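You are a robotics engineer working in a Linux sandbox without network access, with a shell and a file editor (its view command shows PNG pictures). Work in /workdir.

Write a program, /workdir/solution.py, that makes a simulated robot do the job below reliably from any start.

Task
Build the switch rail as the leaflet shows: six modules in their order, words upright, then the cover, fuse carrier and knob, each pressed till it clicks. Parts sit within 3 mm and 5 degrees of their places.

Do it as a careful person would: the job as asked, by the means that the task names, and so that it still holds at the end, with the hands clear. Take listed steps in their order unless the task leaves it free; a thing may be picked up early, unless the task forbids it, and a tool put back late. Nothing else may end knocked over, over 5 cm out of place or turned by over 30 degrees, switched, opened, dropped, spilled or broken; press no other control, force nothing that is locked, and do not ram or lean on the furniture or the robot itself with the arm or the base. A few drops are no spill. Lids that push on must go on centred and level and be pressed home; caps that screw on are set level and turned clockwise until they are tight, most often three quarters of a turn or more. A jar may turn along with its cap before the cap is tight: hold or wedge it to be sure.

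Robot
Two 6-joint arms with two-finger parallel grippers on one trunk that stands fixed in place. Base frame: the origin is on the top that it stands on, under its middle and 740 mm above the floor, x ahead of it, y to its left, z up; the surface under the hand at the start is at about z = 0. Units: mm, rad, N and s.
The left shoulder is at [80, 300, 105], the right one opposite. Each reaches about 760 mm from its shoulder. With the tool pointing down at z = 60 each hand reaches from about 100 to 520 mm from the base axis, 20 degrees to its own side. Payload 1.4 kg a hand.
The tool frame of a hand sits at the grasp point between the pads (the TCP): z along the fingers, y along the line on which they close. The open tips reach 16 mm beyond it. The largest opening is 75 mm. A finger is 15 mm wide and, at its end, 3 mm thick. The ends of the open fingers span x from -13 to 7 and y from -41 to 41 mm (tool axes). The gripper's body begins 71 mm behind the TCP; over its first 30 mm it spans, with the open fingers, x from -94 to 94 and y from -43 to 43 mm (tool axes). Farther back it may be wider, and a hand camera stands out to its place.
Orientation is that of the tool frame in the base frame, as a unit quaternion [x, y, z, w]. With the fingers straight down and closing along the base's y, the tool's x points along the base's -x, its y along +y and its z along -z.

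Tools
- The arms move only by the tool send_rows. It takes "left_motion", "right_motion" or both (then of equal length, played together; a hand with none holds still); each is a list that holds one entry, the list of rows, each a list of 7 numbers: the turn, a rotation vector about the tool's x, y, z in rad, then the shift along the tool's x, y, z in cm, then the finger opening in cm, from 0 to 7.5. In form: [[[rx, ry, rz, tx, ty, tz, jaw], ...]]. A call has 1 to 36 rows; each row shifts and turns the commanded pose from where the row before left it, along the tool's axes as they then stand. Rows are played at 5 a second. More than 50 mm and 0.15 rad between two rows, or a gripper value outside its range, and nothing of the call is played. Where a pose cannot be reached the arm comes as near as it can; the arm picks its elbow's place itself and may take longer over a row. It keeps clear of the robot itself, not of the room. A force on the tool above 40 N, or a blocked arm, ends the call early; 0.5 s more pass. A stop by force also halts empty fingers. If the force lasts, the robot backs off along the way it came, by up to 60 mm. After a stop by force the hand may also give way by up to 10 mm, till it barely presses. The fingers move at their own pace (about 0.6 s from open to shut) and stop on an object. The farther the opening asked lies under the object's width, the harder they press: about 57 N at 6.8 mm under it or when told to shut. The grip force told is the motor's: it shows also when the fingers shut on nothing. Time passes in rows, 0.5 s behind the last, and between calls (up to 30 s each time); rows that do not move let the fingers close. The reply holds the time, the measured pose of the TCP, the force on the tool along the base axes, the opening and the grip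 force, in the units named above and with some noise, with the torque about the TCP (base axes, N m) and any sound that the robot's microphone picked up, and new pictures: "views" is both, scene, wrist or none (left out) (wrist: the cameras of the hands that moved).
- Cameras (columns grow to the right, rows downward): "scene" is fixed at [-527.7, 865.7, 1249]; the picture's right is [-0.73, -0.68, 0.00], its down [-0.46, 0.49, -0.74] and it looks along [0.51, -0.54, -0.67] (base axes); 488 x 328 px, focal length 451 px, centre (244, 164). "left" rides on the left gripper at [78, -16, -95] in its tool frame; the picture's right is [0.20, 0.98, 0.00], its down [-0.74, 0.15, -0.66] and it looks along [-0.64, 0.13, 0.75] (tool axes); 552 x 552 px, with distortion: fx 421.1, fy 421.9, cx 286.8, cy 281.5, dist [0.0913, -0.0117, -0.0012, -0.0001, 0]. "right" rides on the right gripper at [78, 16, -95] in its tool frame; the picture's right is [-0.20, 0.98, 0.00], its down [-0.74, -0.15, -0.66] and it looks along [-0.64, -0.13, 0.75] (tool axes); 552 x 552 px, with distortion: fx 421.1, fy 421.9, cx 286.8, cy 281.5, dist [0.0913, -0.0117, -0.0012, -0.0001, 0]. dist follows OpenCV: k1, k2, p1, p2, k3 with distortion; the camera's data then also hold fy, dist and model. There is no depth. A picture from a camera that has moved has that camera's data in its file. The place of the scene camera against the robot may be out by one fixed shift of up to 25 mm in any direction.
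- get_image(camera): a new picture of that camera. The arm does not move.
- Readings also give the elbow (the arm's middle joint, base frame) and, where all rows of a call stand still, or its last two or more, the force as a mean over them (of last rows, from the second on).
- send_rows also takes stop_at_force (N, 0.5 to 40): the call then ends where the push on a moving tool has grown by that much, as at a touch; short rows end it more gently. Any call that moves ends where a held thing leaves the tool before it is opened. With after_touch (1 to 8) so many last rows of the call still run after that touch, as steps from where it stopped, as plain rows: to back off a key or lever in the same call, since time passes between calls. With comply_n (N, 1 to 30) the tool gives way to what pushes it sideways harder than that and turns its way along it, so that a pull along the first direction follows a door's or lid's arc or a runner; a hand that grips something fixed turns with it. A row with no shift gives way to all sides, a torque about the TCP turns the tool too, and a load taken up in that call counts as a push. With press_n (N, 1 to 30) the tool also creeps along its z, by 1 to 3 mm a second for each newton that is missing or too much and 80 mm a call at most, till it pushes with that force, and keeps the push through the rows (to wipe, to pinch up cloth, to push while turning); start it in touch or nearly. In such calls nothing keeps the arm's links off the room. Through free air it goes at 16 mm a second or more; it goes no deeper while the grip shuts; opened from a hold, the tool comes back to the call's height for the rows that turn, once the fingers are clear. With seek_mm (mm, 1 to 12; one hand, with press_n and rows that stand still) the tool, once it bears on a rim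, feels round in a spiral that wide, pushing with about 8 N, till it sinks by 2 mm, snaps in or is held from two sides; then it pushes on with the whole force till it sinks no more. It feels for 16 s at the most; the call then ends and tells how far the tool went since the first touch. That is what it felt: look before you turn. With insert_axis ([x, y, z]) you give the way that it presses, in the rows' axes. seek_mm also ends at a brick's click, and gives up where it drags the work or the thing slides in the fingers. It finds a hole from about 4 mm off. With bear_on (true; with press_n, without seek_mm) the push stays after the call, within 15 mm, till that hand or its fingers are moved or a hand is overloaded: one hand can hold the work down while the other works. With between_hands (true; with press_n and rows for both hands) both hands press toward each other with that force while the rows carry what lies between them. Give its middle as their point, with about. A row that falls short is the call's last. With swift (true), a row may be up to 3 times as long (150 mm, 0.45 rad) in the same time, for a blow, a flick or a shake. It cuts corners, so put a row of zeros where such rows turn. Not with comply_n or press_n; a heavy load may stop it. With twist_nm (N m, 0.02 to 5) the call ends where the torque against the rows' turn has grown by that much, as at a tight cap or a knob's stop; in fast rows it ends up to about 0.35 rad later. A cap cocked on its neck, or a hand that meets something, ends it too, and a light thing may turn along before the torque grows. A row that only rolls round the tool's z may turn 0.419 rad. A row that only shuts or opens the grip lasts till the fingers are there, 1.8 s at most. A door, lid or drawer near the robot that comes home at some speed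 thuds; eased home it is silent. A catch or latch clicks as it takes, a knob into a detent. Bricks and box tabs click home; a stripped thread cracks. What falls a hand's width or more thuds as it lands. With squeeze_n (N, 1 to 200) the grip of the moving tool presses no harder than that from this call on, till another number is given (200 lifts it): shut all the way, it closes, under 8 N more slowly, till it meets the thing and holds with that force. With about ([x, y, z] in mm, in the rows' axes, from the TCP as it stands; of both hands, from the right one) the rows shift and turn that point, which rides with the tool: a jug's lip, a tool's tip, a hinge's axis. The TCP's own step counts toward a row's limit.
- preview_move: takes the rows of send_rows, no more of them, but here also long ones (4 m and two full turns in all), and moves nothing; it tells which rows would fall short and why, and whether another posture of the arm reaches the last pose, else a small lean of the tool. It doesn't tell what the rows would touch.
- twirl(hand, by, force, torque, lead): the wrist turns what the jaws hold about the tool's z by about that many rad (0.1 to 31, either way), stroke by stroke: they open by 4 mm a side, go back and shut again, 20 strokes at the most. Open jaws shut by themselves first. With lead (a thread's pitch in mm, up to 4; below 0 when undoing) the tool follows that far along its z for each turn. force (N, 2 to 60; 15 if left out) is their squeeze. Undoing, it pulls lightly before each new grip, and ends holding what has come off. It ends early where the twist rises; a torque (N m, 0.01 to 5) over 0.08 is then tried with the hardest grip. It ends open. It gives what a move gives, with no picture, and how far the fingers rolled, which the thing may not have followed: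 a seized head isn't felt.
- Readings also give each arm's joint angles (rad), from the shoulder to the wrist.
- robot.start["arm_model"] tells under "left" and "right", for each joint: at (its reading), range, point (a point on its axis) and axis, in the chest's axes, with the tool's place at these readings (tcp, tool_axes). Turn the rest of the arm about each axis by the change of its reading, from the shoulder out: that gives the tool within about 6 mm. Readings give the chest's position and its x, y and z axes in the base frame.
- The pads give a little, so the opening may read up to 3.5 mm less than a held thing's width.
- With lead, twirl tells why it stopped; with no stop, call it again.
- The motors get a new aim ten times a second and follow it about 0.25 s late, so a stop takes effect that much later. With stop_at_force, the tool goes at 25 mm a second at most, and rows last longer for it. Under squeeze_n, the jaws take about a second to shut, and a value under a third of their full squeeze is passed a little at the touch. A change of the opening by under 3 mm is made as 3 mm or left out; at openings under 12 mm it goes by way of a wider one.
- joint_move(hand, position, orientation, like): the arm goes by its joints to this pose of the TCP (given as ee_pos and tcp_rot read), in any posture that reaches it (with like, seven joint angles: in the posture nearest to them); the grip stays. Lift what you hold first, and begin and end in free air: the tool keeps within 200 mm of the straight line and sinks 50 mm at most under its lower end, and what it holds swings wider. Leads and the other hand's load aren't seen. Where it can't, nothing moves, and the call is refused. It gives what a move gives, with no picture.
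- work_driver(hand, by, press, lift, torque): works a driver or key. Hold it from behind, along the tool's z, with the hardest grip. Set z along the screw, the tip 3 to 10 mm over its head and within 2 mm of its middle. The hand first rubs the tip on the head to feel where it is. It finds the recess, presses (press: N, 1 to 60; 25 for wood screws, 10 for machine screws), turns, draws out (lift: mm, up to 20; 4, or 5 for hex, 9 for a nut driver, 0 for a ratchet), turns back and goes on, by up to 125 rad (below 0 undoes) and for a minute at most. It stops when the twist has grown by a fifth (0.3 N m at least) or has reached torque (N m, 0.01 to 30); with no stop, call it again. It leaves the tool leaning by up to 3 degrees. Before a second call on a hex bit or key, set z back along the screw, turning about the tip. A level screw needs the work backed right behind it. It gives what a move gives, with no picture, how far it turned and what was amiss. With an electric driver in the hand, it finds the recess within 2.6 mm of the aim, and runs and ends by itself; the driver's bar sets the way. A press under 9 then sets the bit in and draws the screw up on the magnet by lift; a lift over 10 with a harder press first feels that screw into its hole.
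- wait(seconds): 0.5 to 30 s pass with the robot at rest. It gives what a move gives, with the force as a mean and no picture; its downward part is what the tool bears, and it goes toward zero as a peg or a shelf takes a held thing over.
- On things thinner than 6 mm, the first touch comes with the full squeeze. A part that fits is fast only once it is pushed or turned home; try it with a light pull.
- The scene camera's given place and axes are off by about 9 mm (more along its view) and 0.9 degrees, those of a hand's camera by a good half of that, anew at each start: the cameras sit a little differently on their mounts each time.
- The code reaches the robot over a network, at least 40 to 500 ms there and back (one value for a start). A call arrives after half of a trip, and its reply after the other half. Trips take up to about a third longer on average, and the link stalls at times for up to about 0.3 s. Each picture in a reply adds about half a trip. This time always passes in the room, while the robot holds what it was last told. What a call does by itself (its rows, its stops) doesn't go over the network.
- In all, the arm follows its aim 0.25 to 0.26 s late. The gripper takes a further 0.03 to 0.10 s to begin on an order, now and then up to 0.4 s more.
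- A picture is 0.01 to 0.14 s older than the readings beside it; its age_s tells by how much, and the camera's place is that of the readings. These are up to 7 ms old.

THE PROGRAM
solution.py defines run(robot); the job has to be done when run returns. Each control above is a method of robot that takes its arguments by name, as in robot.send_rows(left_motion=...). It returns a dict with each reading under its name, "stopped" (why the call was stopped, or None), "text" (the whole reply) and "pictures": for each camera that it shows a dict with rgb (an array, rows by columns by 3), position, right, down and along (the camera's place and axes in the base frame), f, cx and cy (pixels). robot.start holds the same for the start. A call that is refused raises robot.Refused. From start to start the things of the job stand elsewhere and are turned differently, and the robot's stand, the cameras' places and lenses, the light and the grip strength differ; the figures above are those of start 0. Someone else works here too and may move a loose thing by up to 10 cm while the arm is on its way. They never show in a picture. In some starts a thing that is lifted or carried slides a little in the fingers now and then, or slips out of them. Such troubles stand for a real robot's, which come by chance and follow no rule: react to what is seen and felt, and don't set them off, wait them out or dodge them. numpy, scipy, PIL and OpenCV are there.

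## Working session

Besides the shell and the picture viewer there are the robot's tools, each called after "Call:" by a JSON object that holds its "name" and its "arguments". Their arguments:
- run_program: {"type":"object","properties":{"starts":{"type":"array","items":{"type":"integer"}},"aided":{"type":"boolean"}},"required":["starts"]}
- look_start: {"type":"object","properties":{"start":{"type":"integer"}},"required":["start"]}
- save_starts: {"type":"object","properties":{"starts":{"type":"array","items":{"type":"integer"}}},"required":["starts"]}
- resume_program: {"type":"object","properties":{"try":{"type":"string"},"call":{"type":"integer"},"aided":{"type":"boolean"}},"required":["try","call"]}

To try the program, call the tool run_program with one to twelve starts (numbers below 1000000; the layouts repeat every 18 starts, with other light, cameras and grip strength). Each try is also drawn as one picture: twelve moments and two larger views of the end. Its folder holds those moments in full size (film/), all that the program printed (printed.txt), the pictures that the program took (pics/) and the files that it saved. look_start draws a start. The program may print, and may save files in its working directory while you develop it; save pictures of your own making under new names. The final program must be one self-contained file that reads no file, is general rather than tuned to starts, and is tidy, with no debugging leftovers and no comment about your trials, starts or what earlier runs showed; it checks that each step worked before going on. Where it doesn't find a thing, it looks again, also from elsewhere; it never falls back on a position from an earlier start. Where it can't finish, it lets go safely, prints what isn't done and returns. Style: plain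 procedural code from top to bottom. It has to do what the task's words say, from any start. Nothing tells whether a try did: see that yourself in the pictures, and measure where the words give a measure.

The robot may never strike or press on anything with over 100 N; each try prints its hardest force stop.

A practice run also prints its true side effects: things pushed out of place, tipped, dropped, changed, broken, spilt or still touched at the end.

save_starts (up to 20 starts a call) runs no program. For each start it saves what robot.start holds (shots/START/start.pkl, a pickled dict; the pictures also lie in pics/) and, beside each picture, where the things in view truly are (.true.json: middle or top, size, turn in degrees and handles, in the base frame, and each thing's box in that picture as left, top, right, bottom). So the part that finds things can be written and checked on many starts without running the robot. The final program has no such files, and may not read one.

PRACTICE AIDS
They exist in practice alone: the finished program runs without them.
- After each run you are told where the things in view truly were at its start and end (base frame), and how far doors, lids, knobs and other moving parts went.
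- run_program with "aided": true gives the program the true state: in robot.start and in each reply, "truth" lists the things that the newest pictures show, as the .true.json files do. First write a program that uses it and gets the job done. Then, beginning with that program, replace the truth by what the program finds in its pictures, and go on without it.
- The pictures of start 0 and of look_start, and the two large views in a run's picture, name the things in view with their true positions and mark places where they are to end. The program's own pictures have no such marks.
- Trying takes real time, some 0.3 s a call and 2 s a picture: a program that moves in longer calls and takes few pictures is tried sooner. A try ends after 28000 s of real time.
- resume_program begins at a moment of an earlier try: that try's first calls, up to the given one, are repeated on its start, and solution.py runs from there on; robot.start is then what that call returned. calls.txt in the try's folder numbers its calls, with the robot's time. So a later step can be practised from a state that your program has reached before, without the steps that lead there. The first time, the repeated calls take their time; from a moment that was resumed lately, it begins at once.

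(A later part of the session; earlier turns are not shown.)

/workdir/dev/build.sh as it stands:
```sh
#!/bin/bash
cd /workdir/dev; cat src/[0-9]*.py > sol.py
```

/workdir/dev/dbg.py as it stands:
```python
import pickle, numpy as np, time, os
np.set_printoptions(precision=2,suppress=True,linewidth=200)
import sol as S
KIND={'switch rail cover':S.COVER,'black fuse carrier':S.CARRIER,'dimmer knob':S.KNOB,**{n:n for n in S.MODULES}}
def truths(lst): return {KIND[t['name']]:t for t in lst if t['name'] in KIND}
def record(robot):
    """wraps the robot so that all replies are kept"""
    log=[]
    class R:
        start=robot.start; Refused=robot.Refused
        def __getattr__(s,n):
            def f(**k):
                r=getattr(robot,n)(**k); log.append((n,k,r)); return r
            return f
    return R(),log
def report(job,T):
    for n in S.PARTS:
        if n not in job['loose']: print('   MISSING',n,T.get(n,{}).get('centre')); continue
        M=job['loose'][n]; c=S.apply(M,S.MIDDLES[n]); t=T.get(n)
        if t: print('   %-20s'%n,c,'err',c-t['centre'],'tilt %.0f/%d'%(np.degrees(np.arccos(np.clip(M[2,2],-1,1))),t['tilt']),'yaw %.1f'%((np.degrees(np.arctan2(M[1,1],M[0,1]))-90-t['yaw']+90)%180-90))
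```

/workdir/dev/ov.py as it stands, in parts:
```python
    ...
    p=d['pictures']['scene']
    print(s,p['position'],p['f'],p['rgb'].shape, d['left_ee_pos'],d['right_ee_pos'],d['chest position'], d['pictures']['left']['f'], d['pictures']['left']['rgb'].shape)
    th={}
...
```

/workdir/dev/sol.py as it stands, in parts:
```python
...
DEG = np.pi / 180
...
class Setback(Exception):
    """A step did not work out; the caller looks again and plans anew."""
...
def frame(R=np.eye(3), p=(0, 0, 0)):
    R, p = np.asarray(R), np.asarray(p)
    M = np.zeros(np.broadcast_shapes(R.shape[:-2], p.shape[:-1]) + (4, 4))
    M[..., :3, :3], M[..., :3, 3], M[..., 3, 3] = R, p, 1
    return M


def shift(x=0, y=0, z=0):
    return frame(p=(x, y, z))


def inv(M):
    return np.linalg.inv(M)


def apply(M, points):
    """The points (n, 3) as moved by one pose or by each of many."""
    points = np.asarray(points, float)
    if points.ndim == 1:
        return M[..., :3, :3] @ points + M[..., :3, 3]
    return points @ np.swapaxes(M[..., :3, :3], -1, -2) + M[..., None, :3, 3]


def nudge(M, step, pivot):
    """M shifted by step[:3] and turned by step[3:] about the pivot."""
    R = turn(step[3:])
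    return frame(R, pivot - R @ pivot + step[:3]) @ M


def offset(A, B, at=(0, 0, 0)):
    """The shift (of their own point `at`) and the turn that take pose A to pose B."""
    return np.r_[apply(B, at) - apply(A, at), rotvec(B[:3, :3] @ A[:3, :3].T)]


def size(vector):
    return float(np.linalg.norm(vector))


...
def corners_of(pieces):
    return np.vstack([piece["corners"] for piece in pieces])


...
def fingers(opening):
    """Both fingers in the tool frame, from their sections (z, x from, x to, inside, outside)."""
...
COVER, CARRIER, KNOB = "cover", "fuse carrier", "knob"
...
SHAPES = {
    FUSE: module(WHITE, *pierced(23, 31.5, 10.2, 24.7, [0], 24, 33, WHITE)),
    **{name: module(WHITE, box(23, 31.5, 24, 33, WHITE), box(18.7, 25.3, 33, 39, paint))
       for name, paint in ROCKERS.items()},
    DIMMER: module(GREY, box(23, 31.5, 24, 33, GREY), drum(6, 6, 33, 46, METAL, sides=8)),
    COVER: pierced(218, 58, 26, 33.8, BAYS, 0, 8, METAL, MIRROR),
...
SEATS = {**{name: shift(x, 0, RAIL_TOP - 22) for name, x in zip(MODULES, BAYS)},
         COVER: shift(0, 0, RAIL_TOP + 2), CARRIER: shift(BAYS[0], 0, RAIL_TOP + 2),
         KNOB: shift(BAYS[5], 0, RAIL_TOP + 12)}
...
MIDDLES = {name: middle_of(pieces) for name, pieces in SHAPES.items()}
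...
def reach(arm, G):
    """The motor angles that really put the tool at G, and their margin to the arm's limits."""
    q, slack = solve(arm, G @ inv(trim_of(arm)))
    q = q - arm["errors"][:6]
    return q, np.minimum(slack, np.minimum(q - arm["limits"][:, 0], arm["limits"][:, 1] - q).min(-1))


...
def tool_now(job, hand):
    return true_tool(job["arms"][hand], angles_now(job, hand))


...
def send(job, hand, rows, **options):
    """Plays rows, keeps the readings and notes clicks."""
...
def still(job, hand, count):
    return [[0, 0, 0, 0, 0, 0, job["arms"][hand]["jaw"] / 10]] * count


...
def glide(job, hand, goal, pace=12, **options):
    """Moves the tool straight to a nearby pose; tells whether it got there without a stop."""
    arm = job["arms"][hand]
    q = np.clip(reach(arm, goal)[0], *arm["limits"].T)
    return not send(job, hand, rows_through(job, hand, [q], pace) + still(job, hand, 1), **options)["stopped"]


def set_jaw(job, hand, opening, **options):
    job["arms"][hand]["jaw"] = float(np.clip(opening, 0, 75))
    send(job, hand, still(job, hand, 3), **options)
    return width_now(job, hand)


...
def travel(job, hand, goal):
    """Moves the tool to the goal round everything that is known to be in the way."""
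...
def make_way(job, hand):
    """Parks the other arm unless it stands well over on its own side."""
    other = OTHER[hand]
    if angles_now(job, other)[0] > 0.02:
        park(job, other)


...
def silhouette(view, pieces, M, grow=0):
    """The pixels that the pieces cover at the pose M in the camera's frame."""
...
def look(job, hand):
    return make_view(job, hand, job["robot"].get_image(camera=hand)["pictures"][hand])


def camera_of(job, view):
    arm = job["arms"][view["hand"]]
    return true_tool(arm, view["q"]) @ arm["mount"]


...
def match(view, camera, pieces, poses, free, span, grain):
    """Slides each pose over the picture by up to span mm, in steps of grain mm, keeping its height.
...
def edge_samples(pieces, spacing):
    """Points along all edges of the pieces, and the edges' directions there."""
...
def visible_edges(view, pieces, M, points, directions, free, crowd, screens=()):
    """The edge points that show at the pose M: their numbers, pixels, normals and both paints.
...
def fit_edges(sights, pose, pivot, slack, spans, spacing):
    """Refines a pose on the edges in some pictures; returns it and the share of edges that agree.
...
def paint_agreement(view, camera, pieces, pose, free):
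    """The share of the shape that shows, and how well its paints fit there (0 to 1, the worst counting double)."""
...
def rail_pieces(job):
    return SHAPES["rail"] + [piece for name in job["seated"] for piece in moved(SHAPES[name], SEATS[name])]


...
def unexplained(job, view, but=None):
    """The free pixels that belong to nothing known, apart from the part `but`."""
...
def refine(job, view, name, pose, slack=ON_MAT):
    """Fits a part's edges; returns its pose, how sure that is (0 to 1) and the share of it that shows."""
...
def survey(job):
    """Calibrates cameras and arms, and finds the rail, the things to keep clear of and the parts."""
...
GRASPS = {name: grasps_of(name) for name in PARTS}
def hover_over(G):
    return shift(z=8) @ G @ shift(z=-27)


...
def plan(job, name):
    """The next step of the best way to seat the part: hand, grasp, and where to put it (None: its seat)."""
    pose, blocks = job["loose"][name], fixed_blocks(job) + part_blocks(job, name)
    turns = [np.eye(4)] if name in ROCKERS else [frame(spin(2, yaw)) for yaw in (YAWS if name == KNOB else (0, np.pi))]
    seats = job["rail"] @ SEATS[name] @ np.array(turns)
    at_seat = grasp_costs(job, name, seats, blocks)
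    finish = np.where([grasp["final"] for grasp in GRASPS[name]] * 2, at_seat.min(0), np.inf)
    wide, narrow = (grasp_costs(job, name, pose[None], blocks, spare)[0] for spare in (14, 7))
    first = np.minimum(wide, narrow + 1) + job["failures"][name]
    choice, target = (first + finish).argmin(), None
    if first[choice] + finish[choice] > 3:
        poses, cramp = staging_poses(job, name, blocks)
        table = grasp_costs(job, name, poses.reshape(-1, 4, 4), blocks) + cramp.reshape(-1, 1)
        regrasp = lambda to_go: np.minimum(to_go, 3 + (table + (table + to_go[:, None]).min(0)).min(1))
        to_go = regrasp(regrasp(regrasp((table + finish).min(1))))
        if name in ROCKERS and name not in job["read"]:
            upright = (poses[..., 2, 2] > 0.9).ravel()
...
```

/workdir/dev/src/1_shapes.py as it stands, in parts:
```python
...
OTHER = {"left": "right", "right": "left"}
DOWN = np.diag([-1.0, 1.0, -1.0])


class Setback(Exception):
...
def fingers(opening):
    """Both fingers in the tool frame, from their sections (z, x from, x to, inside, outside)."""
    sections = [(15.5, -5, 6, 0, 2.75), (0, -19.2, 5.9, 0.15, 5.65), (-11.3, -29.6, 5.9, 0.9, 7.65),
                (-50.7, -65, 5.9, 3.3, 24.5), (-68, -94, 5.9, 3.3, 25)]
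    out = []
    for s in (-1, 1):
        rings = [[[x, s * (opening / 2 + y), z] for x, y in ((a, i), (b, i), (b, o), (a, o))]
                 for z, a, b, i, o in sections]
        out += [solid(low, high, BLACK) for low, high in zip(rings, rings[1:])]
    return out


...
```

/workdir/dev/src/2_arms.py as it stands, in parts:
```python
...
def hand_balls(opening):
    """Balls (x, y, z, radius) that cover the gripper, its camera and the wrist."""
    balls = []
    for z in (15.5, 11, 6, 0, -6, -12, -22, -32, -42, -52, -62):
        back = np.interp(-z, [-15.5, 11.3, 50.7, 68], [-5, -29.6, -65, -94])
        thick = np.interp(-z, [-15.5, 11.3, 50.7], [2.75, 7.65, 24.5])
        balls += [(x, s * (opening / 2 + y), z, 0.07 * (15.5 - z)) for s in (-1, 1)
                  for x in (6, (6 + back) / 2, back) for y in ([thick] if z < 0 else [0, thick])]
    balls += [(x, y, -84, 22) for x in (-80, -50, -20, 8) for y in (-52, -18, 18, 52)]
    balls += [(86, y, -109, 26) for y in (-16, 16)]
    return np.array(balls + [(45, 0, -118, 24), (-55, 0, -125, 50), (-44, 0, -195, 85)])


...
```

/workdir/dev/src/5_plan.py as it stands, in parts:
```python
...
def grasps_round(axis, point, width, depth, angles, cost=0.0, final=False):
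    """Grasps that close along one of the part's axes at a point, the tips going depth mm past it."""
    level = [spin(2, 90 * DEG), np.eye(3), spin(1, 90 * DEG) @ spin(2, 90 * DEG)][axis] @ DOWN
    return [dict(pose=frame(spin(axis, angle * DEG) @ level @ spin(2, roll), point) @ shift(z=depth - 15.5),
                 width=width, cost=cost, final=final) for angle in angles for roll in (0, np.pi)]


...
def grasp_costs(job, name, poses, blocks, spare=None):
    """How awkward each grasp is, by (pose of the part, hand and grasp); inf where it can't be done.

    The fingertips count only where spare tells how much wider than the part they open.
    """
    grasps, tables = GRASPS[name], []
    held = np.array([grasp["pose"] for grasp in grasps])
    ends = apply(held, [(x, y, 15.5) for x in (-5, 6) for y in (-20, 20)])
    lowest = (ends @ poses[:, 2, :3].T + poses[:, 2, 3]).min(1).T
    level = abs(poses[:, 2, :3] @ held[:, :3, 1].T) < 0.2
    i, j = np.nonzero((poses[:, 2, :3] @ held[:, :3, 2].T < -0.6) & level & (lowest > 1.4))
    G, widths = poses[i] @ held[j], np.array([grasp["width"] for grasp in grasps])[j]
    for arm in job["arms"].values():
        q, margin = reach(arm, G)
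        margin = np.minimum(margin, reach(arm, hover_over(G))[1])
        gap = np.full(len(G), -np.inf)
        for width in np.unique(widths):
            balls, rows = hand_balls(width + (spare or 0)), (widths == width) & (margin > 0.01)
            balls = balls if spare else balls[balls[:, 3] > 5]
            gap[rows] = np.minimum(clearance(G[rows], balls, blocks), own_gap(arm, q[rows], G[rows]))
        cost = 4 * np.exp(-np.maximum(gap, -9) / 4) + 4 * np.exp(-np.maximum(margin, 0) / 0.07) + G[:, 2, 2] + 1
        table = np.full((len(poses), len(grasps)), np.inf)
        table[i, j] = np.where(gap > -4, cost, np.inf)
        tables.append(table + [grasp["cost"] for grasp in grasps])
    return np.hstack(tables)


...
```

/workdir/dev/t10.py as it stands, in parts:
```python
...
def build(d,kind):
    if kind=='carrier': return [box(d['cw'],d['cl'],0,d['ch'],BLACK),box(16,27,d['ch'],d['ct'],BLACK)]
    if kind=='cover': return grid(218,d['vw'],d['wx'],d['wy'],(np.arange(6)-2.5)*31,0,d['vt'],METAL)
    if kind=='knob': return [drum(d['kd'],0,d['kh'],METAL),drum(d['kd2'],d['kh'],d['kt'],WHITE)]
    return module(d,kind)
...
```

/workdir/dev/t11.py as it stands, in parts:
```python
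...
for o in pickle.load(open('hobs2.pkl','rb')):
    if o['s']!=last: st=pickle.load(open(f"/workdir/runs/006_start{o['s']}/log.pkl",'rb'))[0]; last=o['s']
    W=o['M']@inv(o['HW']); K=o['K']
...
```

```bash
cd /workdir/dev
cat > src/6_handling.py <<'EOF'
# ---------------------------------------------------------------- picking and putting down

NEAR_MAT = np.array([30, 30, 2.5, 0.012, 0.012, 1])
IN_HAND = np.array([4, 0.5, 4, 0.03, 0.1, 0.03])


def lowest(name, pose):
    return apply(pose, corners_of(SHAPES[name]))[:, 2].min()


def track(job, view, name, span=15):
    """The part's pose as this picture shows it, if it is still near where it was last seen."""
    old = job["loose"][name]
    turned = np.array([nudge(old, np.r_[0, 0, 0, 0, 0, angle * DEG], apply(old, MIDDLES[name])) for angle in (-5, 0, 5)])
    matches = match(view, camera_of(job, view), SHAPES[name], turned, unexplained(job, view, name), span, 1.5)
    fits = [refine(job, view, name, pose, NEAR_MAT) for pose in [old] + [pose for _, pose in matches[:1]]]
    pose, sure, shown = max(fits, key=lambda fit: fit[1])
    trace(job, view, name, pose, "track", sure=sure, shown=shown, moved=offset(old, pose, MIDDLES[name]))  #DBG
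    if sure < 0.45 or shown < 0.3:
        raise Setback("the %s is not where it was" % name)
    job["loose"][name] = shift(z=lowest(name, old) - lowest(name, pose)) @ pose
    return pose


def see_load(job, view):
    """Finds how the part lies in the fingers."""
    arm = job["arms"][view["hand"]]
    name, old = arm["load"]["name"], arm["load"]["pose"]
    sight = (view, arm["mount"], SHAPES[name], view["free"], ())
    pose, edges = fit_edges([sight], old, MIDDLES[name], IN_HAND, (12, 8, 5, 3, 2), 4 if name == COVER else 1.2)
    shown, paints = paint_agreement(view, arm["mount"], SHAPES[name], pose, view["free"])
    trace(job, view, name, camera_of(job, view) @ inv(arm["mount"]) @ pose, "load", edges=edges, paints=paints, moved=offset(old, pose, MIDDLES[name]))  #DBG
    if edges * paints < 0.35:
        raise Setback("the %s does not lie in the fingers as it should" % name)
    arm["load"]["pose"] = pose


def settle(job, hand, goal, tolerance=1.0):
    """Glides to the goal and makes up for the joints' friction."""
    for _ in range(4):
        if not glide(job, hand, goal):
            raise Setback("the %s hand met something" % hand)
        miss = offset(tool_now(job, hand), goal)
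        if size(miss[:3]) < tolerance and size(miss[3:]) < 0.015:
            return


def pick(job, hand, name, grasp):
    arm = job["arms"][hand]
    make_way(job, hand)
    arm["jaw"] = grasp["opening"]
    travel(job, hand, hover_over(job["loose"][name] @ grasp["pose"]))
    for _ in range(3):
        goal = track(job, look(job, hand), name) @ grasp["pose"]
        miss = offset(tool_now(job, hand), hover_over(goal))
        if size(miss[:3]) < 3 and size(miss[3:]) < 0.04:
            break
        settle(job, hand, hover_over(goal), 1.5)
    settle(job, hand, goal, 1.2)
    pose = track(job, look(job, hand), name, 5)
    if size(offset(tool_now(job, hand), pose @ grasp["pose"])[:3]) > 1.2:
        settle(job, hand, pose @ grasp["pose"])
    held = inv(tool_now(job, hand)) @ pose
    width = set_jaw(job, hand, 0, squeeze_n=200)
    print("closed", width, job["reply"][hand + "_grip_force"], offset(inv(grasp["pose"]), held) * [1, 1, 1, 57, 57, 57])  #DBG
    if not -4 < width - grasp["width"] < 2:
        raise Setback("the fingers did not close properly on the %s" % name)
    arm["load"] = dict(name=name, pose=inv(grasp["pose"]), width=width, grasp=grasp)
    arm["load"]["pose"][[0, 2], 3] = held[[0, 2], 3]
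    del job["loose"][name]
    glide(job, hand, hover_over(tool_now(job, hand)))
    see_load(job, look(job, hand))


def put_down(job, hand, target):
    arm = job["arms"][hand]
    load = arm["load"]
    travel(job, hand, hover_over(target @ inv(load["pose"])))
    see_load(job, look(job, hand))
    goal = target @ inv(load["pose"])
    glide(job, hand, shift(z=6) @ goal)
    glide(job, hand, shift(z=-6) @ goal, stop_at_force=4)
    pose = tool_now(job, hand) @ load["pose"]
    print("put", job["reply"]["stopped"], offset(target, pose) * [1, 1, 1, 57, 57, 57], job["reply"][hand + "_wrist_force"])  #DBG
    set_jaw(job, hand, load["grasp"]["width"] + 14)
    job["loose"][load["name"]] = frame(p=np.r_[(pose - target)[:2, 3], 0]) @ target
    arm["load"] = None
    glide(job, hand, hover_over(tool_now(job, hand)))
    track(job, look(job, hand), load["name"])
EOF
cat >> dbg.py <<'EOF'
import cv2
N=[0]
def overlay(view,camera,pieces,pose,col=(255,0,255),im=None,sc=1):
    im=cv2.resize(view['rgb'],None,fx=sc,fy=sc,interpolation=cv2.INTER_CUBIC) if im is None else im
    P,D=S.edge_samples(pieces,1.5 if len(pieces)<9 else 3)
    try: idx,px,*_=S.visible_edges(view,pieces,S.inv(camera)@pose,P,D,view['free'],0)
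    except Exception: return im
    for u in px: cv2.circle(im,tuple(np.round((u+.5)*sc-.5).astype(int)),0,col,-1)
    return im
def fmt(v):
    if isinstance(v,np.ndarray) and v.shape==(6,): v=v*[1,1,1,57.3,57.3,57.3]
    if isinstance(v,np.ndarray): return '['+' '.join('%.1f'%x for x in v.ravel())+']'
    return '%.2f'%v if isinstance(v,(float,np.floating)) else str(v)
def trace(job,view,name,pose,tag,**k):
    N[0]+=1
    print('%3d t%.0f %s %s %s %s'%(N[0],job['reply']['t'],view['hand'][0],name[:6],tag,' '.join(a+'='+fmt(v) for a,v in k.items())))
    if os.environ.get('NOTRACE'): return
    os.makedirs('tr',exist_ok=True)
    im=view['rgb'].copy() if pose is None else overlay(view,S.camera_of(job,view),S.rail_pieces(job) if name=='rail' else S.SHAPES[name],pose)
    cv2.imwrite('tr/%03d_%s_%s.jpg'%(N[0],view['hand'],tag),im[...,::-1],[1,95])
S.trace=trace
def checkpoint(job,name):
    pickle.dump({k:v for k,v in job.items() if k!='robot'},open(name+'.pkl','wb')); print('checkpoint',name,'t',job['reply']['t'])
def restore(robot,path):
    job=pickle.load(open('/workdir/runs/'+path+'.pkl','rb'))
    if isinstance(job,tuple): job=job[2]
    job['robot']=robot
    if 'left_ee_pos' in robot.start: job['reply']=robot.start
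    job.setdefault('read',set()); job['failures']={n:np.zeros(2*len(S.GRASPS[n])) for n in S.PARTS}
    return job
EOF
./build.sh; cd ..; cat > solution.py <<'EOF'
import sys; sys.path.insert(0,'/workdir/dev')
from dbg import *
def run(robot):
    job=restore(robot,'007_start7/survey')
    n=S.FUSE
    h,g,tg,c=S.plan(job,n); print(h,g['width'],tg)
    S.pick(job,h,n,g); arm=job['arms'][h]
    seats=[job['rail']@S.SEATS[n]@F for F in (np.eye(4),S.FLIP)]
    k=int(np.argmax([S.reach(arm,s@g['pose'])[1] for s in seats])); seat=S.SEATS[n]@(np.eye(4),S.FLIP)[k]
    S.travel(job,h,S.shift(z=22+12)@job['rail']@seat@S.inv(arm['load']['pose']))
    for i in range(4):
        v=S.look(job,h); S.see_load(job,v); cam=S.camera_of(job,v)
        part=S.inv(arm['mount'])@arm['load']['pose']
        free=v['free']&~S.silhouette(v,S.SHAPES[n],part,4)
        rail=job['rail'] if i==0 else rail
        rail,ag=S.fit_edges([(v,cam,S.rail_pieces(job),free,())],rail,seat[:3,3]+[0,0,22],np.r_[4,4,4,.02,.02,.02],(16,12,8,5,3,2),2)
        trace(job,v,'rail',rail,'rail',ag=ag,moved=S.offset(job['rail'],rail,seat[:3,3]),err=S.offset(seat,S.inv(rail)@cam@part))
        if i<3: S.settle(job,h,S.shift(z=22+3)@rail@seat@S.inv(arm['load']['pose']),.6)
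    checkpoint(job,'a')
    r=S.send(job,h,[[0,0,0,0,0,.2,0]]*6,stop_at_force=4); print(r['text'][-330:],r[h+'_wrist_force'])
    print(S.offset(seat,S.inv(rail)@S.tool_now(job,h)@arm['load']['pose']))
    r=S.send(job,h,S.still(job,h,10),press_n=20,seek_mm=3); print(r['text'][-500:],r[h+'_wrist_force'],r['t'])
    print(S.offset(seat,S.inv(rail)@S.tool_now(job,h)@arm['load']['pose']))
    v=S.look(job,h); S.see_load(job,v)
    checkpoint(job,'b')
EOF
```

```text
(no output)
```

Call:
{"name": "resume_program", "arguments": {"try": "007_start7", "call": 50}}

```text
start 7: the program crashed; ended at 151 s after 12 calls; force stops 0; side effects: rail fused is still touched; picture: runs/009_start7/film.png
truly, at the start (base frame, mm): white fuse module middle [390.0, -131.0, 17.0], turned 137.0 degrees; red oven module middle [145.0, -224.0, 14.0], turned 35.0 degrees; blue fridge module middle [235.0, 140.0, 14.0], turned -35.0 degrees; green washer module middle [140.0, -139.0, 14.0], turned 161.0 degrees; yellow hood module middle [401.0, 331.0, 14.0], turned -131.0 degrees; grey dimmer module middle [365.0, 52.0, 14.0], turned -39.0 degrees; switch rail cover middle [370.0, -268.0, 4.0], turned 173.0 degrees; black fuse carrier middle [350.0, -378.0, 10.0], turned -21.0 degrees; dimmer knob middle [436.0, 67.0, 9.0], turned -21.0 degrees; rail housing carton middle [515.0, 460.0, 30.0], turned -92.0 degrees; rail module carton middle [515.0, -540.0, 30.0], turned -88.0 degrees; switch rail leaflet middle [624.0, -40.0, 133.0], turned -90.0 degrees
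truly, at the end (base frame, mm): white fuse module middle [389.0, -132.0, 17.0], turned 135.0 degrees; red oven module middle [145.0, -224.0, 14.0], turned 35.0 degrees; green washer module middle [140.0, -139.0, 14.0], turned 161.0 degrees; yellow hood module middle [401.0, 331.0, 14.0], turned -131.0 degrees; switch rail cover middle [370.0, -268.0, 4.0], turned 173.0 degrees; black fuse carrier middle [350.0, -378.0, 10.0], turned -21.0 degrees; switch rail leaflet middle [624.0, -40.0, 133.0], turned -90.0 degrees; rail housing carton middle [515.0, 460.0, 30.0], turned -92.0 degrees; rail module carton middle [515.0, -540.0, 30.0], turned -88.0 degrees
right 31.5 None
  1 t138 r white  track sure=0.87 shown=1.00 moved=[-0.7 -6.9 -2.1 -1.5 -0.8 -0.8]
  2 t140 r white  track sure=0.88 shown=1.00 moved=[0.7 -1.0 -2.2 -0.4 -0.3 -0.3]
  3 t144 r white  track sure=0.77 shown=0.98 moved=[-0.3 -0.3 -3.5 -0.5 -0.0 -0.5]
closed 44.8 53.7 [-0.09 -0.41 -0.54 -0.06 -0.07  0.17]
Traceback (most recent call last):
  File "solution.py", line 7, in run
    S.pick(job,h,n,g); arm=job['arms'][h]
    ~~~~~~^^^^^^^^^^^
  File "/workdir/dev/sol.py", line 1258, in pick
    raise Setback("the fingers did not close properly on the %s" % name)
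sol.Setback: the fingers did not close properly on the white fuse module
```

```bash
cd /workdir; cat > dev/crop.py <<'EOF'
import sys,cv2,numpy as np,os
# crop.py cols scale half files.. : centre crop (around the fingertips) of flipped hand pictures -> dev/v/a.png
cols,sc,half=int(sys.argv[1]),float(sys.argv[2]),int(sys.argv[3]); ims=[]
for f in sys.argv[4:]:
    im=cv2.imread(f); im=im[max(0,245-half):245+half,max(0,287-half):287+half][::-1,::-1].copy()
    im=cv2.resize(im,None,fx=sc,fy=sc,interpolation=cv2.INTER_CUBIC if sc>1 else cv2.INTER_AREA)
    cv2.putText(im,os.path.basename(f)[:-4],(4,14),0,0.5,(0,255,255),1); ims.append(im)
while len(ims)%cols: ims.append(ims[0]*0)
cv2.imwrite('/workdir/dev/v/a.png',np.vstack([np.hstack(ims[i:i+cols]) for i in range(0,len(ims),cols)]))
EOF
python3 dev/crop.py 2 2 130 runs/009_start7/tr/00[23]*
```

```text
(no output)
```

View /workdir/dev/v/a.png

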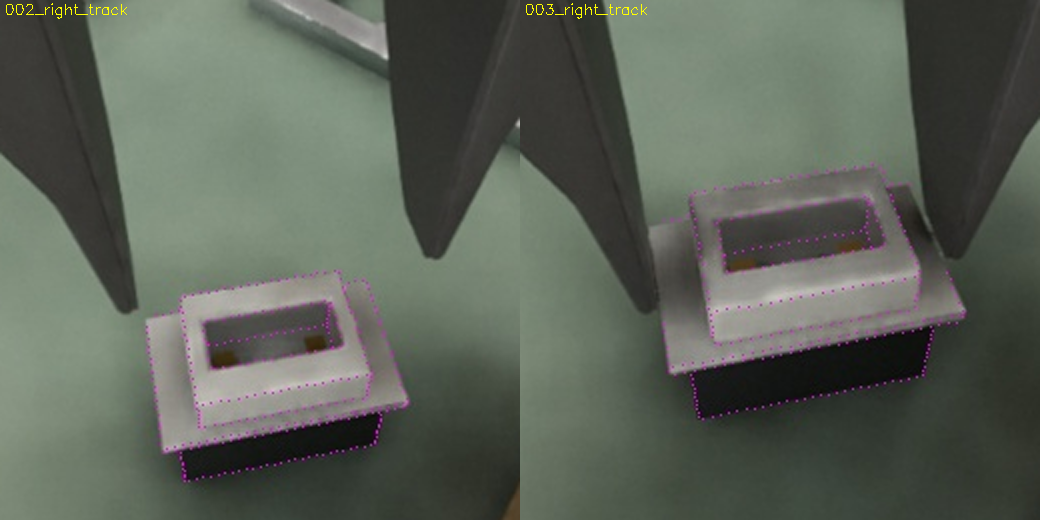

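```bash
cd /workdir; cat runs/009_start7/calls.txt | tail -13; cat > solution.py <<'EOF'
import sys; sys.path.insert(0,'/workdir/dev')
from dbg import *
def run(robot):
    job=restore(robot,'007_start7/survey'); h='right'; arm=job['arms'][h]; n=S.FUSE; out=[]
    print('mount vs given',S.offset(np.eye(4),S.inv(arm['given_mount'])@arm['mount']))
    g=S.GRASPS[n][0]; pose=S.inv(g['pose'])
    def shot(tag):
        v=S.look(job,h); p=pose
        for k in range(2): p,e=S.fit_edges([(v,arm['mount'],S.SHAPES[n],v['free'],())],p,S.MIDDLES[n],S.LOOSE,(16,12,8,5,3,2),1.2)
        print(tag,'w',v['opening'],'tool',S.tool_now(job,h)[:3,3],'flange top centre in tool',S.apply(p,[0,0,24]),'e %.2f'%e,job['reply'][h+'_wrist_force'])
        im=overlay(v,arm['mount'],S.SHAPES[n],p); im=overlay(v,arm['mount'],S.fingers(v['opening']),np.eye(4),(255,255,0),im) if 0 else overlay(dict(v,free=v['inside']),arm['mount'],S.fingers(v['opening']),np.eye(4),(255,255,0),im)
        cv2.imwrite('tr_%s.png'%tag,im[...,::-1]); out.append((tag,v,p))
    arm['jaw']=0; shot('closed')
    S.set_jaw(job,h,60); shot('o60')
    G=S.tool_now(job,h); S.glide(job,h,S.shift(z=7)@G); S.set_jaw(job,h,38); shot('o38')
    S.glide(job,h,S.shift(z=-6)@G,pace=1,stop_at_force=3); shot('touch')
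    S.send(job,h,[[0,0,0,0,0,.2,3.8]]); shot('press')
    pickle.dump(out,open('out.pkl','wb'))
EOF
```

```text
50 129.8 s send_rows
51 134.9 s send_rows
52 138.4 s send_rows
53 138.7 s get_image
54 140.5 s send_rows
55 140.9 s get_image
56 143.0 s send_rows
57 144.2 s send_rows
58 144.7 s get_image
59 146.4 s send_rows
60 147.7 s send_rows
61 149.0 s send_rows
62 150.8 s send_rows
```

Call:
{"name": "resume_program", "arguments": {"try": "009_start7", "call": 62}}

```text
start 7: the program ran to its end; ended at 164 s after 10 calls; force stops 0; side effects: rail fused is still touched; picture: runs/010_start7/film.png
truly, at the start (base frame, mm): white fuse module middle [390.0, -131.0, 17.0], turned 137.0 degrees; red oven module middle [145.0, -224.0, 14.0], turned 35.0 degrees; blue fridge module middle [235.0, 140.0, 14.0], turned -35.0 degrees; green washer module middle [140.0, -139.0, 14.0], turned 161.0 degrees; yellow hood module middle [401.0, 331.0, 14.0], turned -131.0 degrees; grey dimmer module middle [365.0, 52.0, 14.0], turned -39.0 degrees; switch rail cover middle [370.0, -268.0, 4.0], turned 173.0 degrees; black fuse carrier middle [350.0, -378.0, 10.0], turned -21.0 degrees; dimmer knob middle [436.0, 67.0, 9.0], turned -21.0 degrees; rail housing carton middle [515.0, 460.0, 30.0], turned -92.0 degrees; rail module carton middle [515.0, -540.0, 30.0], turned -88.0 degrees; switch rail leaflet middle [624.0, -40.0, 133.0], turned -90.0 degrees
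truly, at the end (base frame, mm): white fuse module middle [389.0, -132.0, 17.0], turned 135.0 degrees; red oven module middle [145.0, -224.0, 14.0], turned 35.0 degrees; green washer module middle [140.0, -139.0, 14.0], turned 161.0 degrees; yellow hood module middle [401.0, 331.0, 14.0], turned -131.0 degrees; switch rail cover middle [370.0, -268.0, 4.0], turned 173.0 degrees; black fuse carrier middle [350.0, -378.0, 10.0], turned -21.0 degrees; switch rail leaflet middle [624.0, -40.0, 133.0], turned -90.0 degrees; rail housing carton middle [515.0, 460.0, 30.0], turned -92.0 degrees; rail module carton middle [515.0, -540.0, 30.0], turned -88.0 degrees
mount vs given [ 2.6  -2.72 -0.13 -0.01  0.    0.  ]
closed w 44.8 tool [ 391.64 -129.69   37.44] flange top centre in tool [ 0.87 -0.16 16.17] e 0.83 [1.0, 1.4, -0.3]
o60 w 59.8 tool [ 391.64 -129.79   37.24] flange top centre in tool [ 0.92 -0.47 16.57] e 0.87 [0.3, 0.4, -0.6]
o38 w 37.8 tool [ 391.66 -130.28   43.64] flange top centre in tool [ 1.44 -0.19 22.61] e 0.88 [0.4, 0.6, -0.7]
touch w 37.8 tool [ 392.24 -129.38   38.64] flange top centre in tool [ 1.1  -0.69 17.6 ] e 0.84 [-1.0, -0.6, 1.7]
press w 37.8 tool [ 392.24 -129.38   38.54] flange top centre in tool [ 1.08 -0.7  17.6 ] e 0.84 [0.7, -0.3, 1.1]
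```

```bash
cd /workdir; python3 dev/crop.py 2 2.5 110 runs/010_start7/tr_closed.png runs/010_start7/tr_press.png
```

```text
(no output)
```

View /workdir/dev/v/a.png

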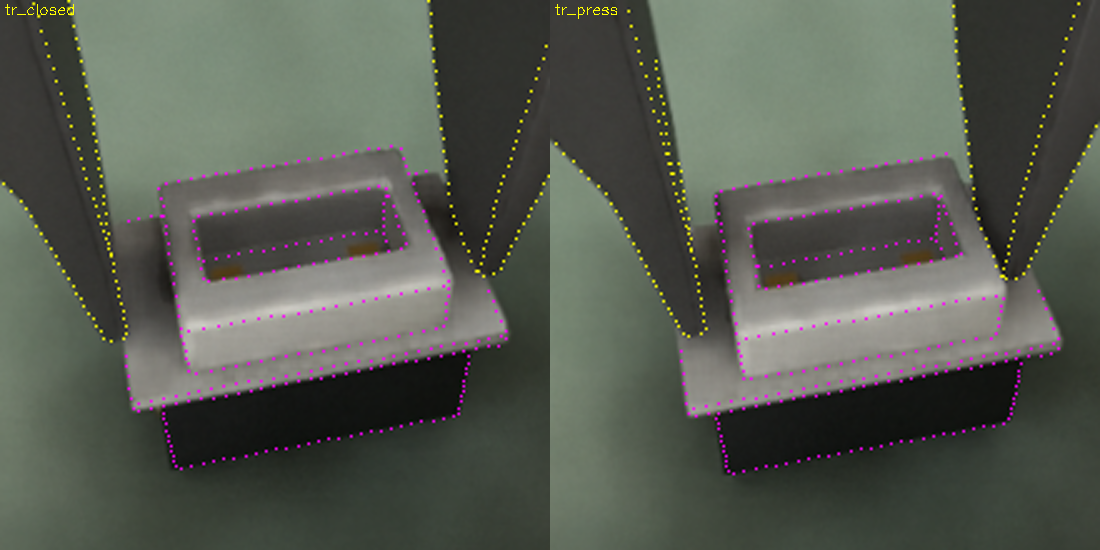

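```bash
cd /workdir/dev; python3 - <<'EOF'
import re
p='src/1_shapes.py'; s=open(p).read()
s=s.replace("""    sections = [(15.5, -5, 6, 0, 2.75), (0, -19.2, 5.9, 0.15, 5.65), (-11.3, -29.6, 5.9, 0.9, 7.65),
                (-50.7, -65, 5.9, 3.3, 24.5), (-68, -94, 5.9, 3.3, 25)]""","""    sections = [(14, -5, 6, 0, 2.75), (-1.5, -19.2, 5.9, 0.15, 5.65), (-12.8, -29.6, 5.9, 0.9, 7.65),
                (-52.2, -65, 5.9, 3.3, 24.5), (-69.5, -94, 5.9, 3.3, 25)]""")
s=s.replace("DOWN = np.diag([-1.0, 1.0, -1.0])\n","DOWN = np.diag([-1.0, 1.0, -1.0])\nTIP = 16\n")
open(p,'w').write(s)
p='src/2_arms.py'; s=open(p).read()
s=s.replace("for z in (15.5, 11, 6, 0,","for z in (TIP, 11, 6, 0,").replace("[-15.5, 11.3, 50.7, 68], [-5, -29.6, -65, -94]","[-TIP, 13, 52, 70], [-6, -30, -65, -94]").replace("[-15.5, 11.3, 50.7], [2.75, 7.65, 24.5]","[-TIP, 13, 52], [3, 7.7, 24.5]").replace("0.07 * (15.5 - z)","0.07 * (TIP - z)")
open(p,'w').write(s)
p='src/5_plan.py'; s=open(p).read()
s=s.replace("depth - 15.5","depth - TIP").replace("(x, y, 15.5) for x in (-5, 6)","(x, y, TIP) for x in (-6, 6)")
open(p,'w').write(s)
p='dbg.py'; s=open(p).read()
s=s.replace("    if isinstance(job,tuple): job=job[2]\n","""    if isinstance(job,tuple):
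        job=job[2]
        for a in job['arms'].values(): a['mount']=S.shift(z=-1.5)@a['mount']; a['errors'][8]+=1.5
""")
open(p,'w').write(s)
EOF
./build.sh; cd ..; cp runs/009_start7/solution.py solution.py
```

```text
(no output)
```

Call:
{"name": "resume_program", "arguments": {"try": "007_start7", "call": 50}}

```text
start 7: the program ran to its end; ended at 184 s after 32 calls; force stops 0; side effects: rail fused is still touched; picture: runs/011_start7/film.png
truly, at the start (base frame, mm): white fuse module middle [390.0, -131.0, 17.0], turned 137.0 degrees; red oven module middle [145.0, -224.0, 14.0], turned 35.0 degrees; blue fridge module middle [235.0, 140.0, 14.0], turned -35.0 degrees; green washer module middle [140.0, -139.0, 14.0], turned 161.0 degrees; yellow hood module middle [401.0, 331.0, 14.0], turned -131.0 degrees; grey dimmer module middle [365.0, 52.0, 14.0], turned -39.0 degrees; switch rail cover middle [370.0, -268.0, 4.0], turned 173.0 degrees; black fuse carrier middle [350.0, -378.0, 10.0], turned -21.0 degrees; dimmer knob middle [436.0, 67.0, 9.0], turned -21.0 degrees; rail housing carton middle [515.0, 460.0, 30.0], turned -92.0 degrees; rail module carton middle [515.0, -540.0, 30.0], turned -88.0 degrees; switch rail leaflet middle [624.0, -40.0, 133.0], turned -90.0 degrees
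truly, at the end (base frame, mm): white fuse module middle [300.0, 37.0, 42.0], turned -90.0 degrees; red oven module middle [145.0, -224.0, 14.0], turned 35.0 degrees; blue fridge module middle [235.0, 140.0, 14.0], turned -35.0 degrees; green washer module middle [140.0, -139.0, 14.0], turned 161.0 degrees; yellow hood module middle [401.0, 331.0, 14.0], turned -131.0 degrees; grey dimmer module middle [365.0, 52.0, 14.0], turned -39.0 degrees; switch rail cover middle [370.0, -268.0, 4.0], turned 173.0 degrees; black fuse carrier middle [350.0, -378.0, 10.0], turned -21.0 degrees; dimmer knob middle [436.0, 67.0, 9.0], turned -21.0 degrees; rail housing carton middle [515.0, 460.0, 30.0], turned -92.0 degrees; switch rail leaflet middle [624.0, -40.0, 133.0], turned -90.0 degrees
right 31.5 None
  1 t138 r white  track sure=0.85 shown=1.00 moved=[-0.6 -7.0 -2.0 -1.3 -1.0 -0.7]
  2 t140 r white  track sure=0.88 shown=1.00 moved=[0.5 -0.6 -2.2 -0.5 -0.1 -0.3]
  3 t144 r white  track sure=0.79 shown=0.98 moved=[-0.3 -0.0 -3.4 -0.3 -0.0 -0.3]
closed 31.2 59.1 [ 0.24  0.12  1.06  0.4  -0.01  0.09]
  4 t148 r white  load edges=0.89 paints=0.84 moved=[0.3 -0.2 -0.2 0.7 0.0 0.4]
  5 t159 r white  load edges=0.64 paints=0.94 moved=[-0.1 -0.0 -0.2 0.8 -0.6 0.4]
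  6 t159 r rail rail ag=0.96 moved=[-0.7 -1.6 0.2 0.3 0.2 0.0] err=[-0.9 1.6 33.7 0.9 0.4 -0.9]
  7 t165 r white  load edges=0.72 paints=0.93 moved=[0.2 0.1 -0.8 0.0 -0.9 -0.1]
  8 t165 r rail rail ag=0.98 moved=[-0.6 -2.0 -0.6 0.2 0.3 -0.1] err=[-1.9 0.3 28.0 0.2 1.4 0.3]
  9 t171 r white  load edges=0.76 paints=0.94 moved=[1.5 0.4 -0.0 -2.1 6.7 -1.1]
 10 t171 r rail rail ag=0.98 moved=[-1.1 -2.0 -0.6 0.1 0.3 0.1] err=[3.1 0.1 26.8 -2.0 -6.4 0.9]
 11 t177 r white  load edges=0.54 paints=0.92 moved=[1.0 -0.1 1.3 0.6 5.2 0.1]
 12 t177 r rail rail ag=0.97 moved=[-0.4 -1.1 -0.6 0.3 0.2 -0.1] err=[2.0 -0.3 24.2 0.4 -5.0 -0.2]
checkpoint a t 177.1
4.9]
right joints allow a turn about the tool's z of: [2.618, -1.396]
chest position: [-0.0, 0.2, 104.9]
chest axes: [[1.0, 0.0, 0.0], [0.0, 1.0, 0.0], [0.0, 0.0, 1.0]]
stopped in row 6 (right hand): the force on the tool changed by as much as was asked; the commanded pose now lies on the row's line, as far along as the tool got [-1.4, -1.4, 0.1]
[ 3.17 -0.21 13.4   0.01 -0.1  -0.  ]
ight_grip_width: 31.2
right_grip_force: 59.5
right_joint angles: [0.995, 0.644, 0.0, 1.18, 1.239, 1.541, -0.546]
right_elbow: [156.9, -149.8, 316.1]
right joints allow a turn about the tool's z of: [2.618, -1.396]
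the right tool went since the first touch: [-0.1, 0.4, -6.7]
chest position: [-0.0, 0.2, 104.9]
chest axes: [[1.0, 0.0, 0.0], [0.0, 1.0, 0.0], [0.0, 0.0, 1.0]]
stopped in row 10 (right hand): it sank and bears again, or is held from two sides; the commanded pose is now the measured one [0.7, 2.1, 2.4] 183.4
[ 3.37  0.23  4.93  0.02 -0.1  -0.  ]
 13 t183 r white  load edges=0.57 paints=0.88 moved=[-2.7 -0.1 -1.4 0.9 -12.4 0.6]
checkpoint b t 183.4
```

```bash
cd /workdir; tail -4 runs/011_start7/calls.txt; cat > solution.py <<'EOF'
import sys; sys.path.insert(0,'/workdir/dev')
from dbg import *
def run(robot):
    job=restore(robot,'011_start7/b'); h='right'; arm=job['arms'][h]; n=S.FUSE
    print({k:v for k,v in robot.start.items() if k not in ('pictures','text','arm_model') and 'left' not in k})
    for i in range(8):
        r=S.send(job,h,[[0,0,0,0,0,.2,0]]); print(S.tool_now(job,h)[:3,3],r[h+'_wrist_force'],r[h+'_moment'],r['text'].split('1.0]]')[-1])
        if r['stopped'] or job['clicks']: break
    print({k:v for k,v in r.items() if k not in ('pictures','text','arm_model') and 'left' not in k})
    for i in range(2):
        r=S.send(job,h,[[0,0,0,0,0,.2,0]]); print(S.tool_now(job,h)[:3,3],r[h+'_wrist_force'],r['text'].split('1.0]]')[-1])
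    r=S.send(job,h,[[0,0,0,0,0,-.4,0]]); print(S.tool_now(job,h)[:3,3],r[h+'_wrist_force'])
    S.set_jaw(job,h,45); S.glide(job,h,S.shift(z=25)@S.tool_now(job,h))
    v=S.look(job,h); cam=S.camera_of(job,v); pose=job['rail']@S.SEATS[n]
    free=v['free']&~S.silhouette(v,S.SHAPES[n],S.inv(cam)@pose,8)
    rail,ag=S.fit_edges([(v,cam,S.rail_pieces(job),free,())],job['rail'],S.SEATS[n][:3,3]+[0,0,22],np.r_[4,4,4,.02,.02,.02],(16,12,8,5,3,2),2)
    trace(job,v,'rail',rail,'rail',ag=ag)
    p,e=S.fit_edges([(v,cam,S.SHAPES[n][1:],v['free'],())],rail@S.SEATS[n],np.array([0,0,24]),np.r_[4,4,4,.02,.02,.02],(12,8,5,3,2),1)
    trace(job,v,n,p,'seat',e=e,err=S.offset(S.SEATS[n],S.inv(rail)@p,[0,0,24]))
EOF
```

```text
79 177.5 s get_image
80 180.3 s send_rows
81 183.4 s send_rows
82 183.8 s get_image
```

Call:
{"name": "resume_program", "arguments": {"try": "011_start7", "call": 81}}

```text
start 7: the program ran to its end; ended at 200 s after 14 calls; force stops 0; side effects: none; picture: runs/012_start7/film.png
truly, at the start (base frame, mm): white fuse module middle [390.0, -131.0, 17.0], turned 137.0 degrees; red oven module middle [145.0, -224.0, 14.0], turned 35.0 degrees; blue fridge module middle [235.0, 140.0, 14.0], turned -35.0 degrees; green washer module middle [140.0, -139.0, 14.0], turned 161.0 degrees; yellow hood module middle [401.0, 331.0, 14.0], turned -131.0 degrees; grey dimmer module middle [365.0, 52.0, 14.0], turned -39.0 degrees; switch rail cover middle [370.0, -268.0, 4.0], turned 173.0 degrees; black fuse carrier middle [350.0, -378.0, 10.0], turned -21.0 degrees; dimmer knob middle [436.0, 67.0, 9.0], turned -21.0 degrees; rail housing carton middle [515.0, 460.0, 30.0], turned -92.0 degrees; rail module carton middle [515.0, -540.0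, 30.0], turned -88.0 degrees; switch rail leaflet middle [624.0, -40.0, 133.0], turned -90.0 degrees
truly, at the end (base frame, mm): white fuse module middle [300.0, 37.0, 37.0], turned -90.0 degrees; red oven module middle [145.0, -224.0, 14.0], turned 35.0 degrees; blue fridge module middle [235.0, 140.0, 14.0], turned -35.0 degrees; green washer module middle [140.0, -139.0, 14.0], turned 161.0 degrees; yellow hood module middle [401.0, 331.0, 14.0], turned -131.0 degrees; grey dimmer module middle [365.0, 52.0, 14.0], turned -39.0 degrees; switch rail cover middle [370.0, -268.0, 4.0], turned 173.0 degrees; black fuse carrier middle [350.0, -378.0, 10.0], turned -21.0 degrees; dimmer knob middle [436.0, 67.0, 9.0], turned -21.0 degrees; rail housing carton middle [515.0, 460.0, 30.0], turned -92.0 degrees; switch rail leaflet middle [624.0, -40.0, 133.0], turned -90.0 degrees
{'stopped': 'stopped in row 10 (right hand): it sank and bears again, or is held from two sides; the commanded pose is now the measured one', 't': 183.4, 'right_ee_pos': [299.7, 36.3, 69.9], 'right_tcp_rot': [-0.697, 0.716, 0.023, 0.036], 'right_wrist_force': [0.4, 2.8, 2.9], 'right_mean force': [0.22, 0.83, 7.4], 'right_moment': [-0.13, 0.06, -0.05], 'right_grip_width': 31.2, 'right_grip_force': 58.8, 'right_joint angles': [0.995, 0.644, 0.0, 1.18, 1.239, 1.541, -0.546], 'right_elbow': [157.0, -150.1, 315.9], "right joints allow a turn about the tool's z of": [2.618, -1.396], 'the right tool went since the first touch': [-0.1, 0.4, -6.7], 'chest position': [-0.0, 0.2, 104.9], 'chest axes': [[1.0, 0.0, 0.0], [0.0, 1.0, 0.0], [0.0, 0.0, 1.0]], 'stopped in row 10 (right hand)': 'it sank and bears again, or is held from two sides; the commanded pose is now the measured one'}
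[299.92  38.45  65.85] [1.3, 1.6, 6.4] [-0.03, 0.01, -0.02] 
[299.82  38.16  65.56] [0.8, 2.8, 9.3] [-0.11, 0.01, -0.03] 
[299.73  38.06  65.26] [1.8, 2.1, 11.8] [-0.14, 0.05, -0.02] 
[299.63  38.06  64.86] [0.0, 2.8, 15.4] [-0.17, 0.04, -0.03] 
[299.12  38.46  64.36] [-0.8, 0.7, 15.2] [-0.14, 0.03, -0.03] 
[299.93  37.86  64.27] [-0.4, 1.3, 19.1] [-0.17, 0.03, -0.05] 
[300.13  37.85  61.47] [-0.4, 1.4, 15.6] [-0.17, 0.04, -0.01] 
[299.61  38.54  59.16] [0.8, 1.7, 19.6] [-0.18, 0.26, 0.0] 
heard: snap
{'stopped': None, 't': 192.2, 'right_ee_pos': [299.4, 36.3, 62.9], 'right_tcp_rot': [-0.697, 0.716, 0.023, 0.038], 'right_wrist_force': [0.8, 1.7, 19.6], 'right_moment': [-0.18, 0.26, 0.0], 'right_grip_width': 31.0, 'right_grip_force': 59.5, 'right_joint angles': [0.997, 0.639, 0.0, 1.216, 1.203, 1.543, -0.546], 'right_elbow': [156.1, -151.0, 317.0], "right joints allow a turn about the tool's z of": [2.618, -1.396], 'chest position': [-0.0, 0.2, 104.9], 'chest axes': [[1.0, 0.0, 0.0002], [0.0, 1.0, 0.0], [-0.0002, 0.0, 1.0]], 'heard': 'snap'}
[299.51  38.44  58.76] [-0.1, 1.6, 19.5] 
[299.62  37.94  58.27] [0.6, 1.7, 22.9] 
[300.12  37.95  59.07] [-1.5, -1.1, 16.0]
  1 t200 r rail rail ag=0.90
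  2 t200 r white  seat e=0.89 err=[0.2 -0.0 0.7 1.2 3.4 -0.3]
```

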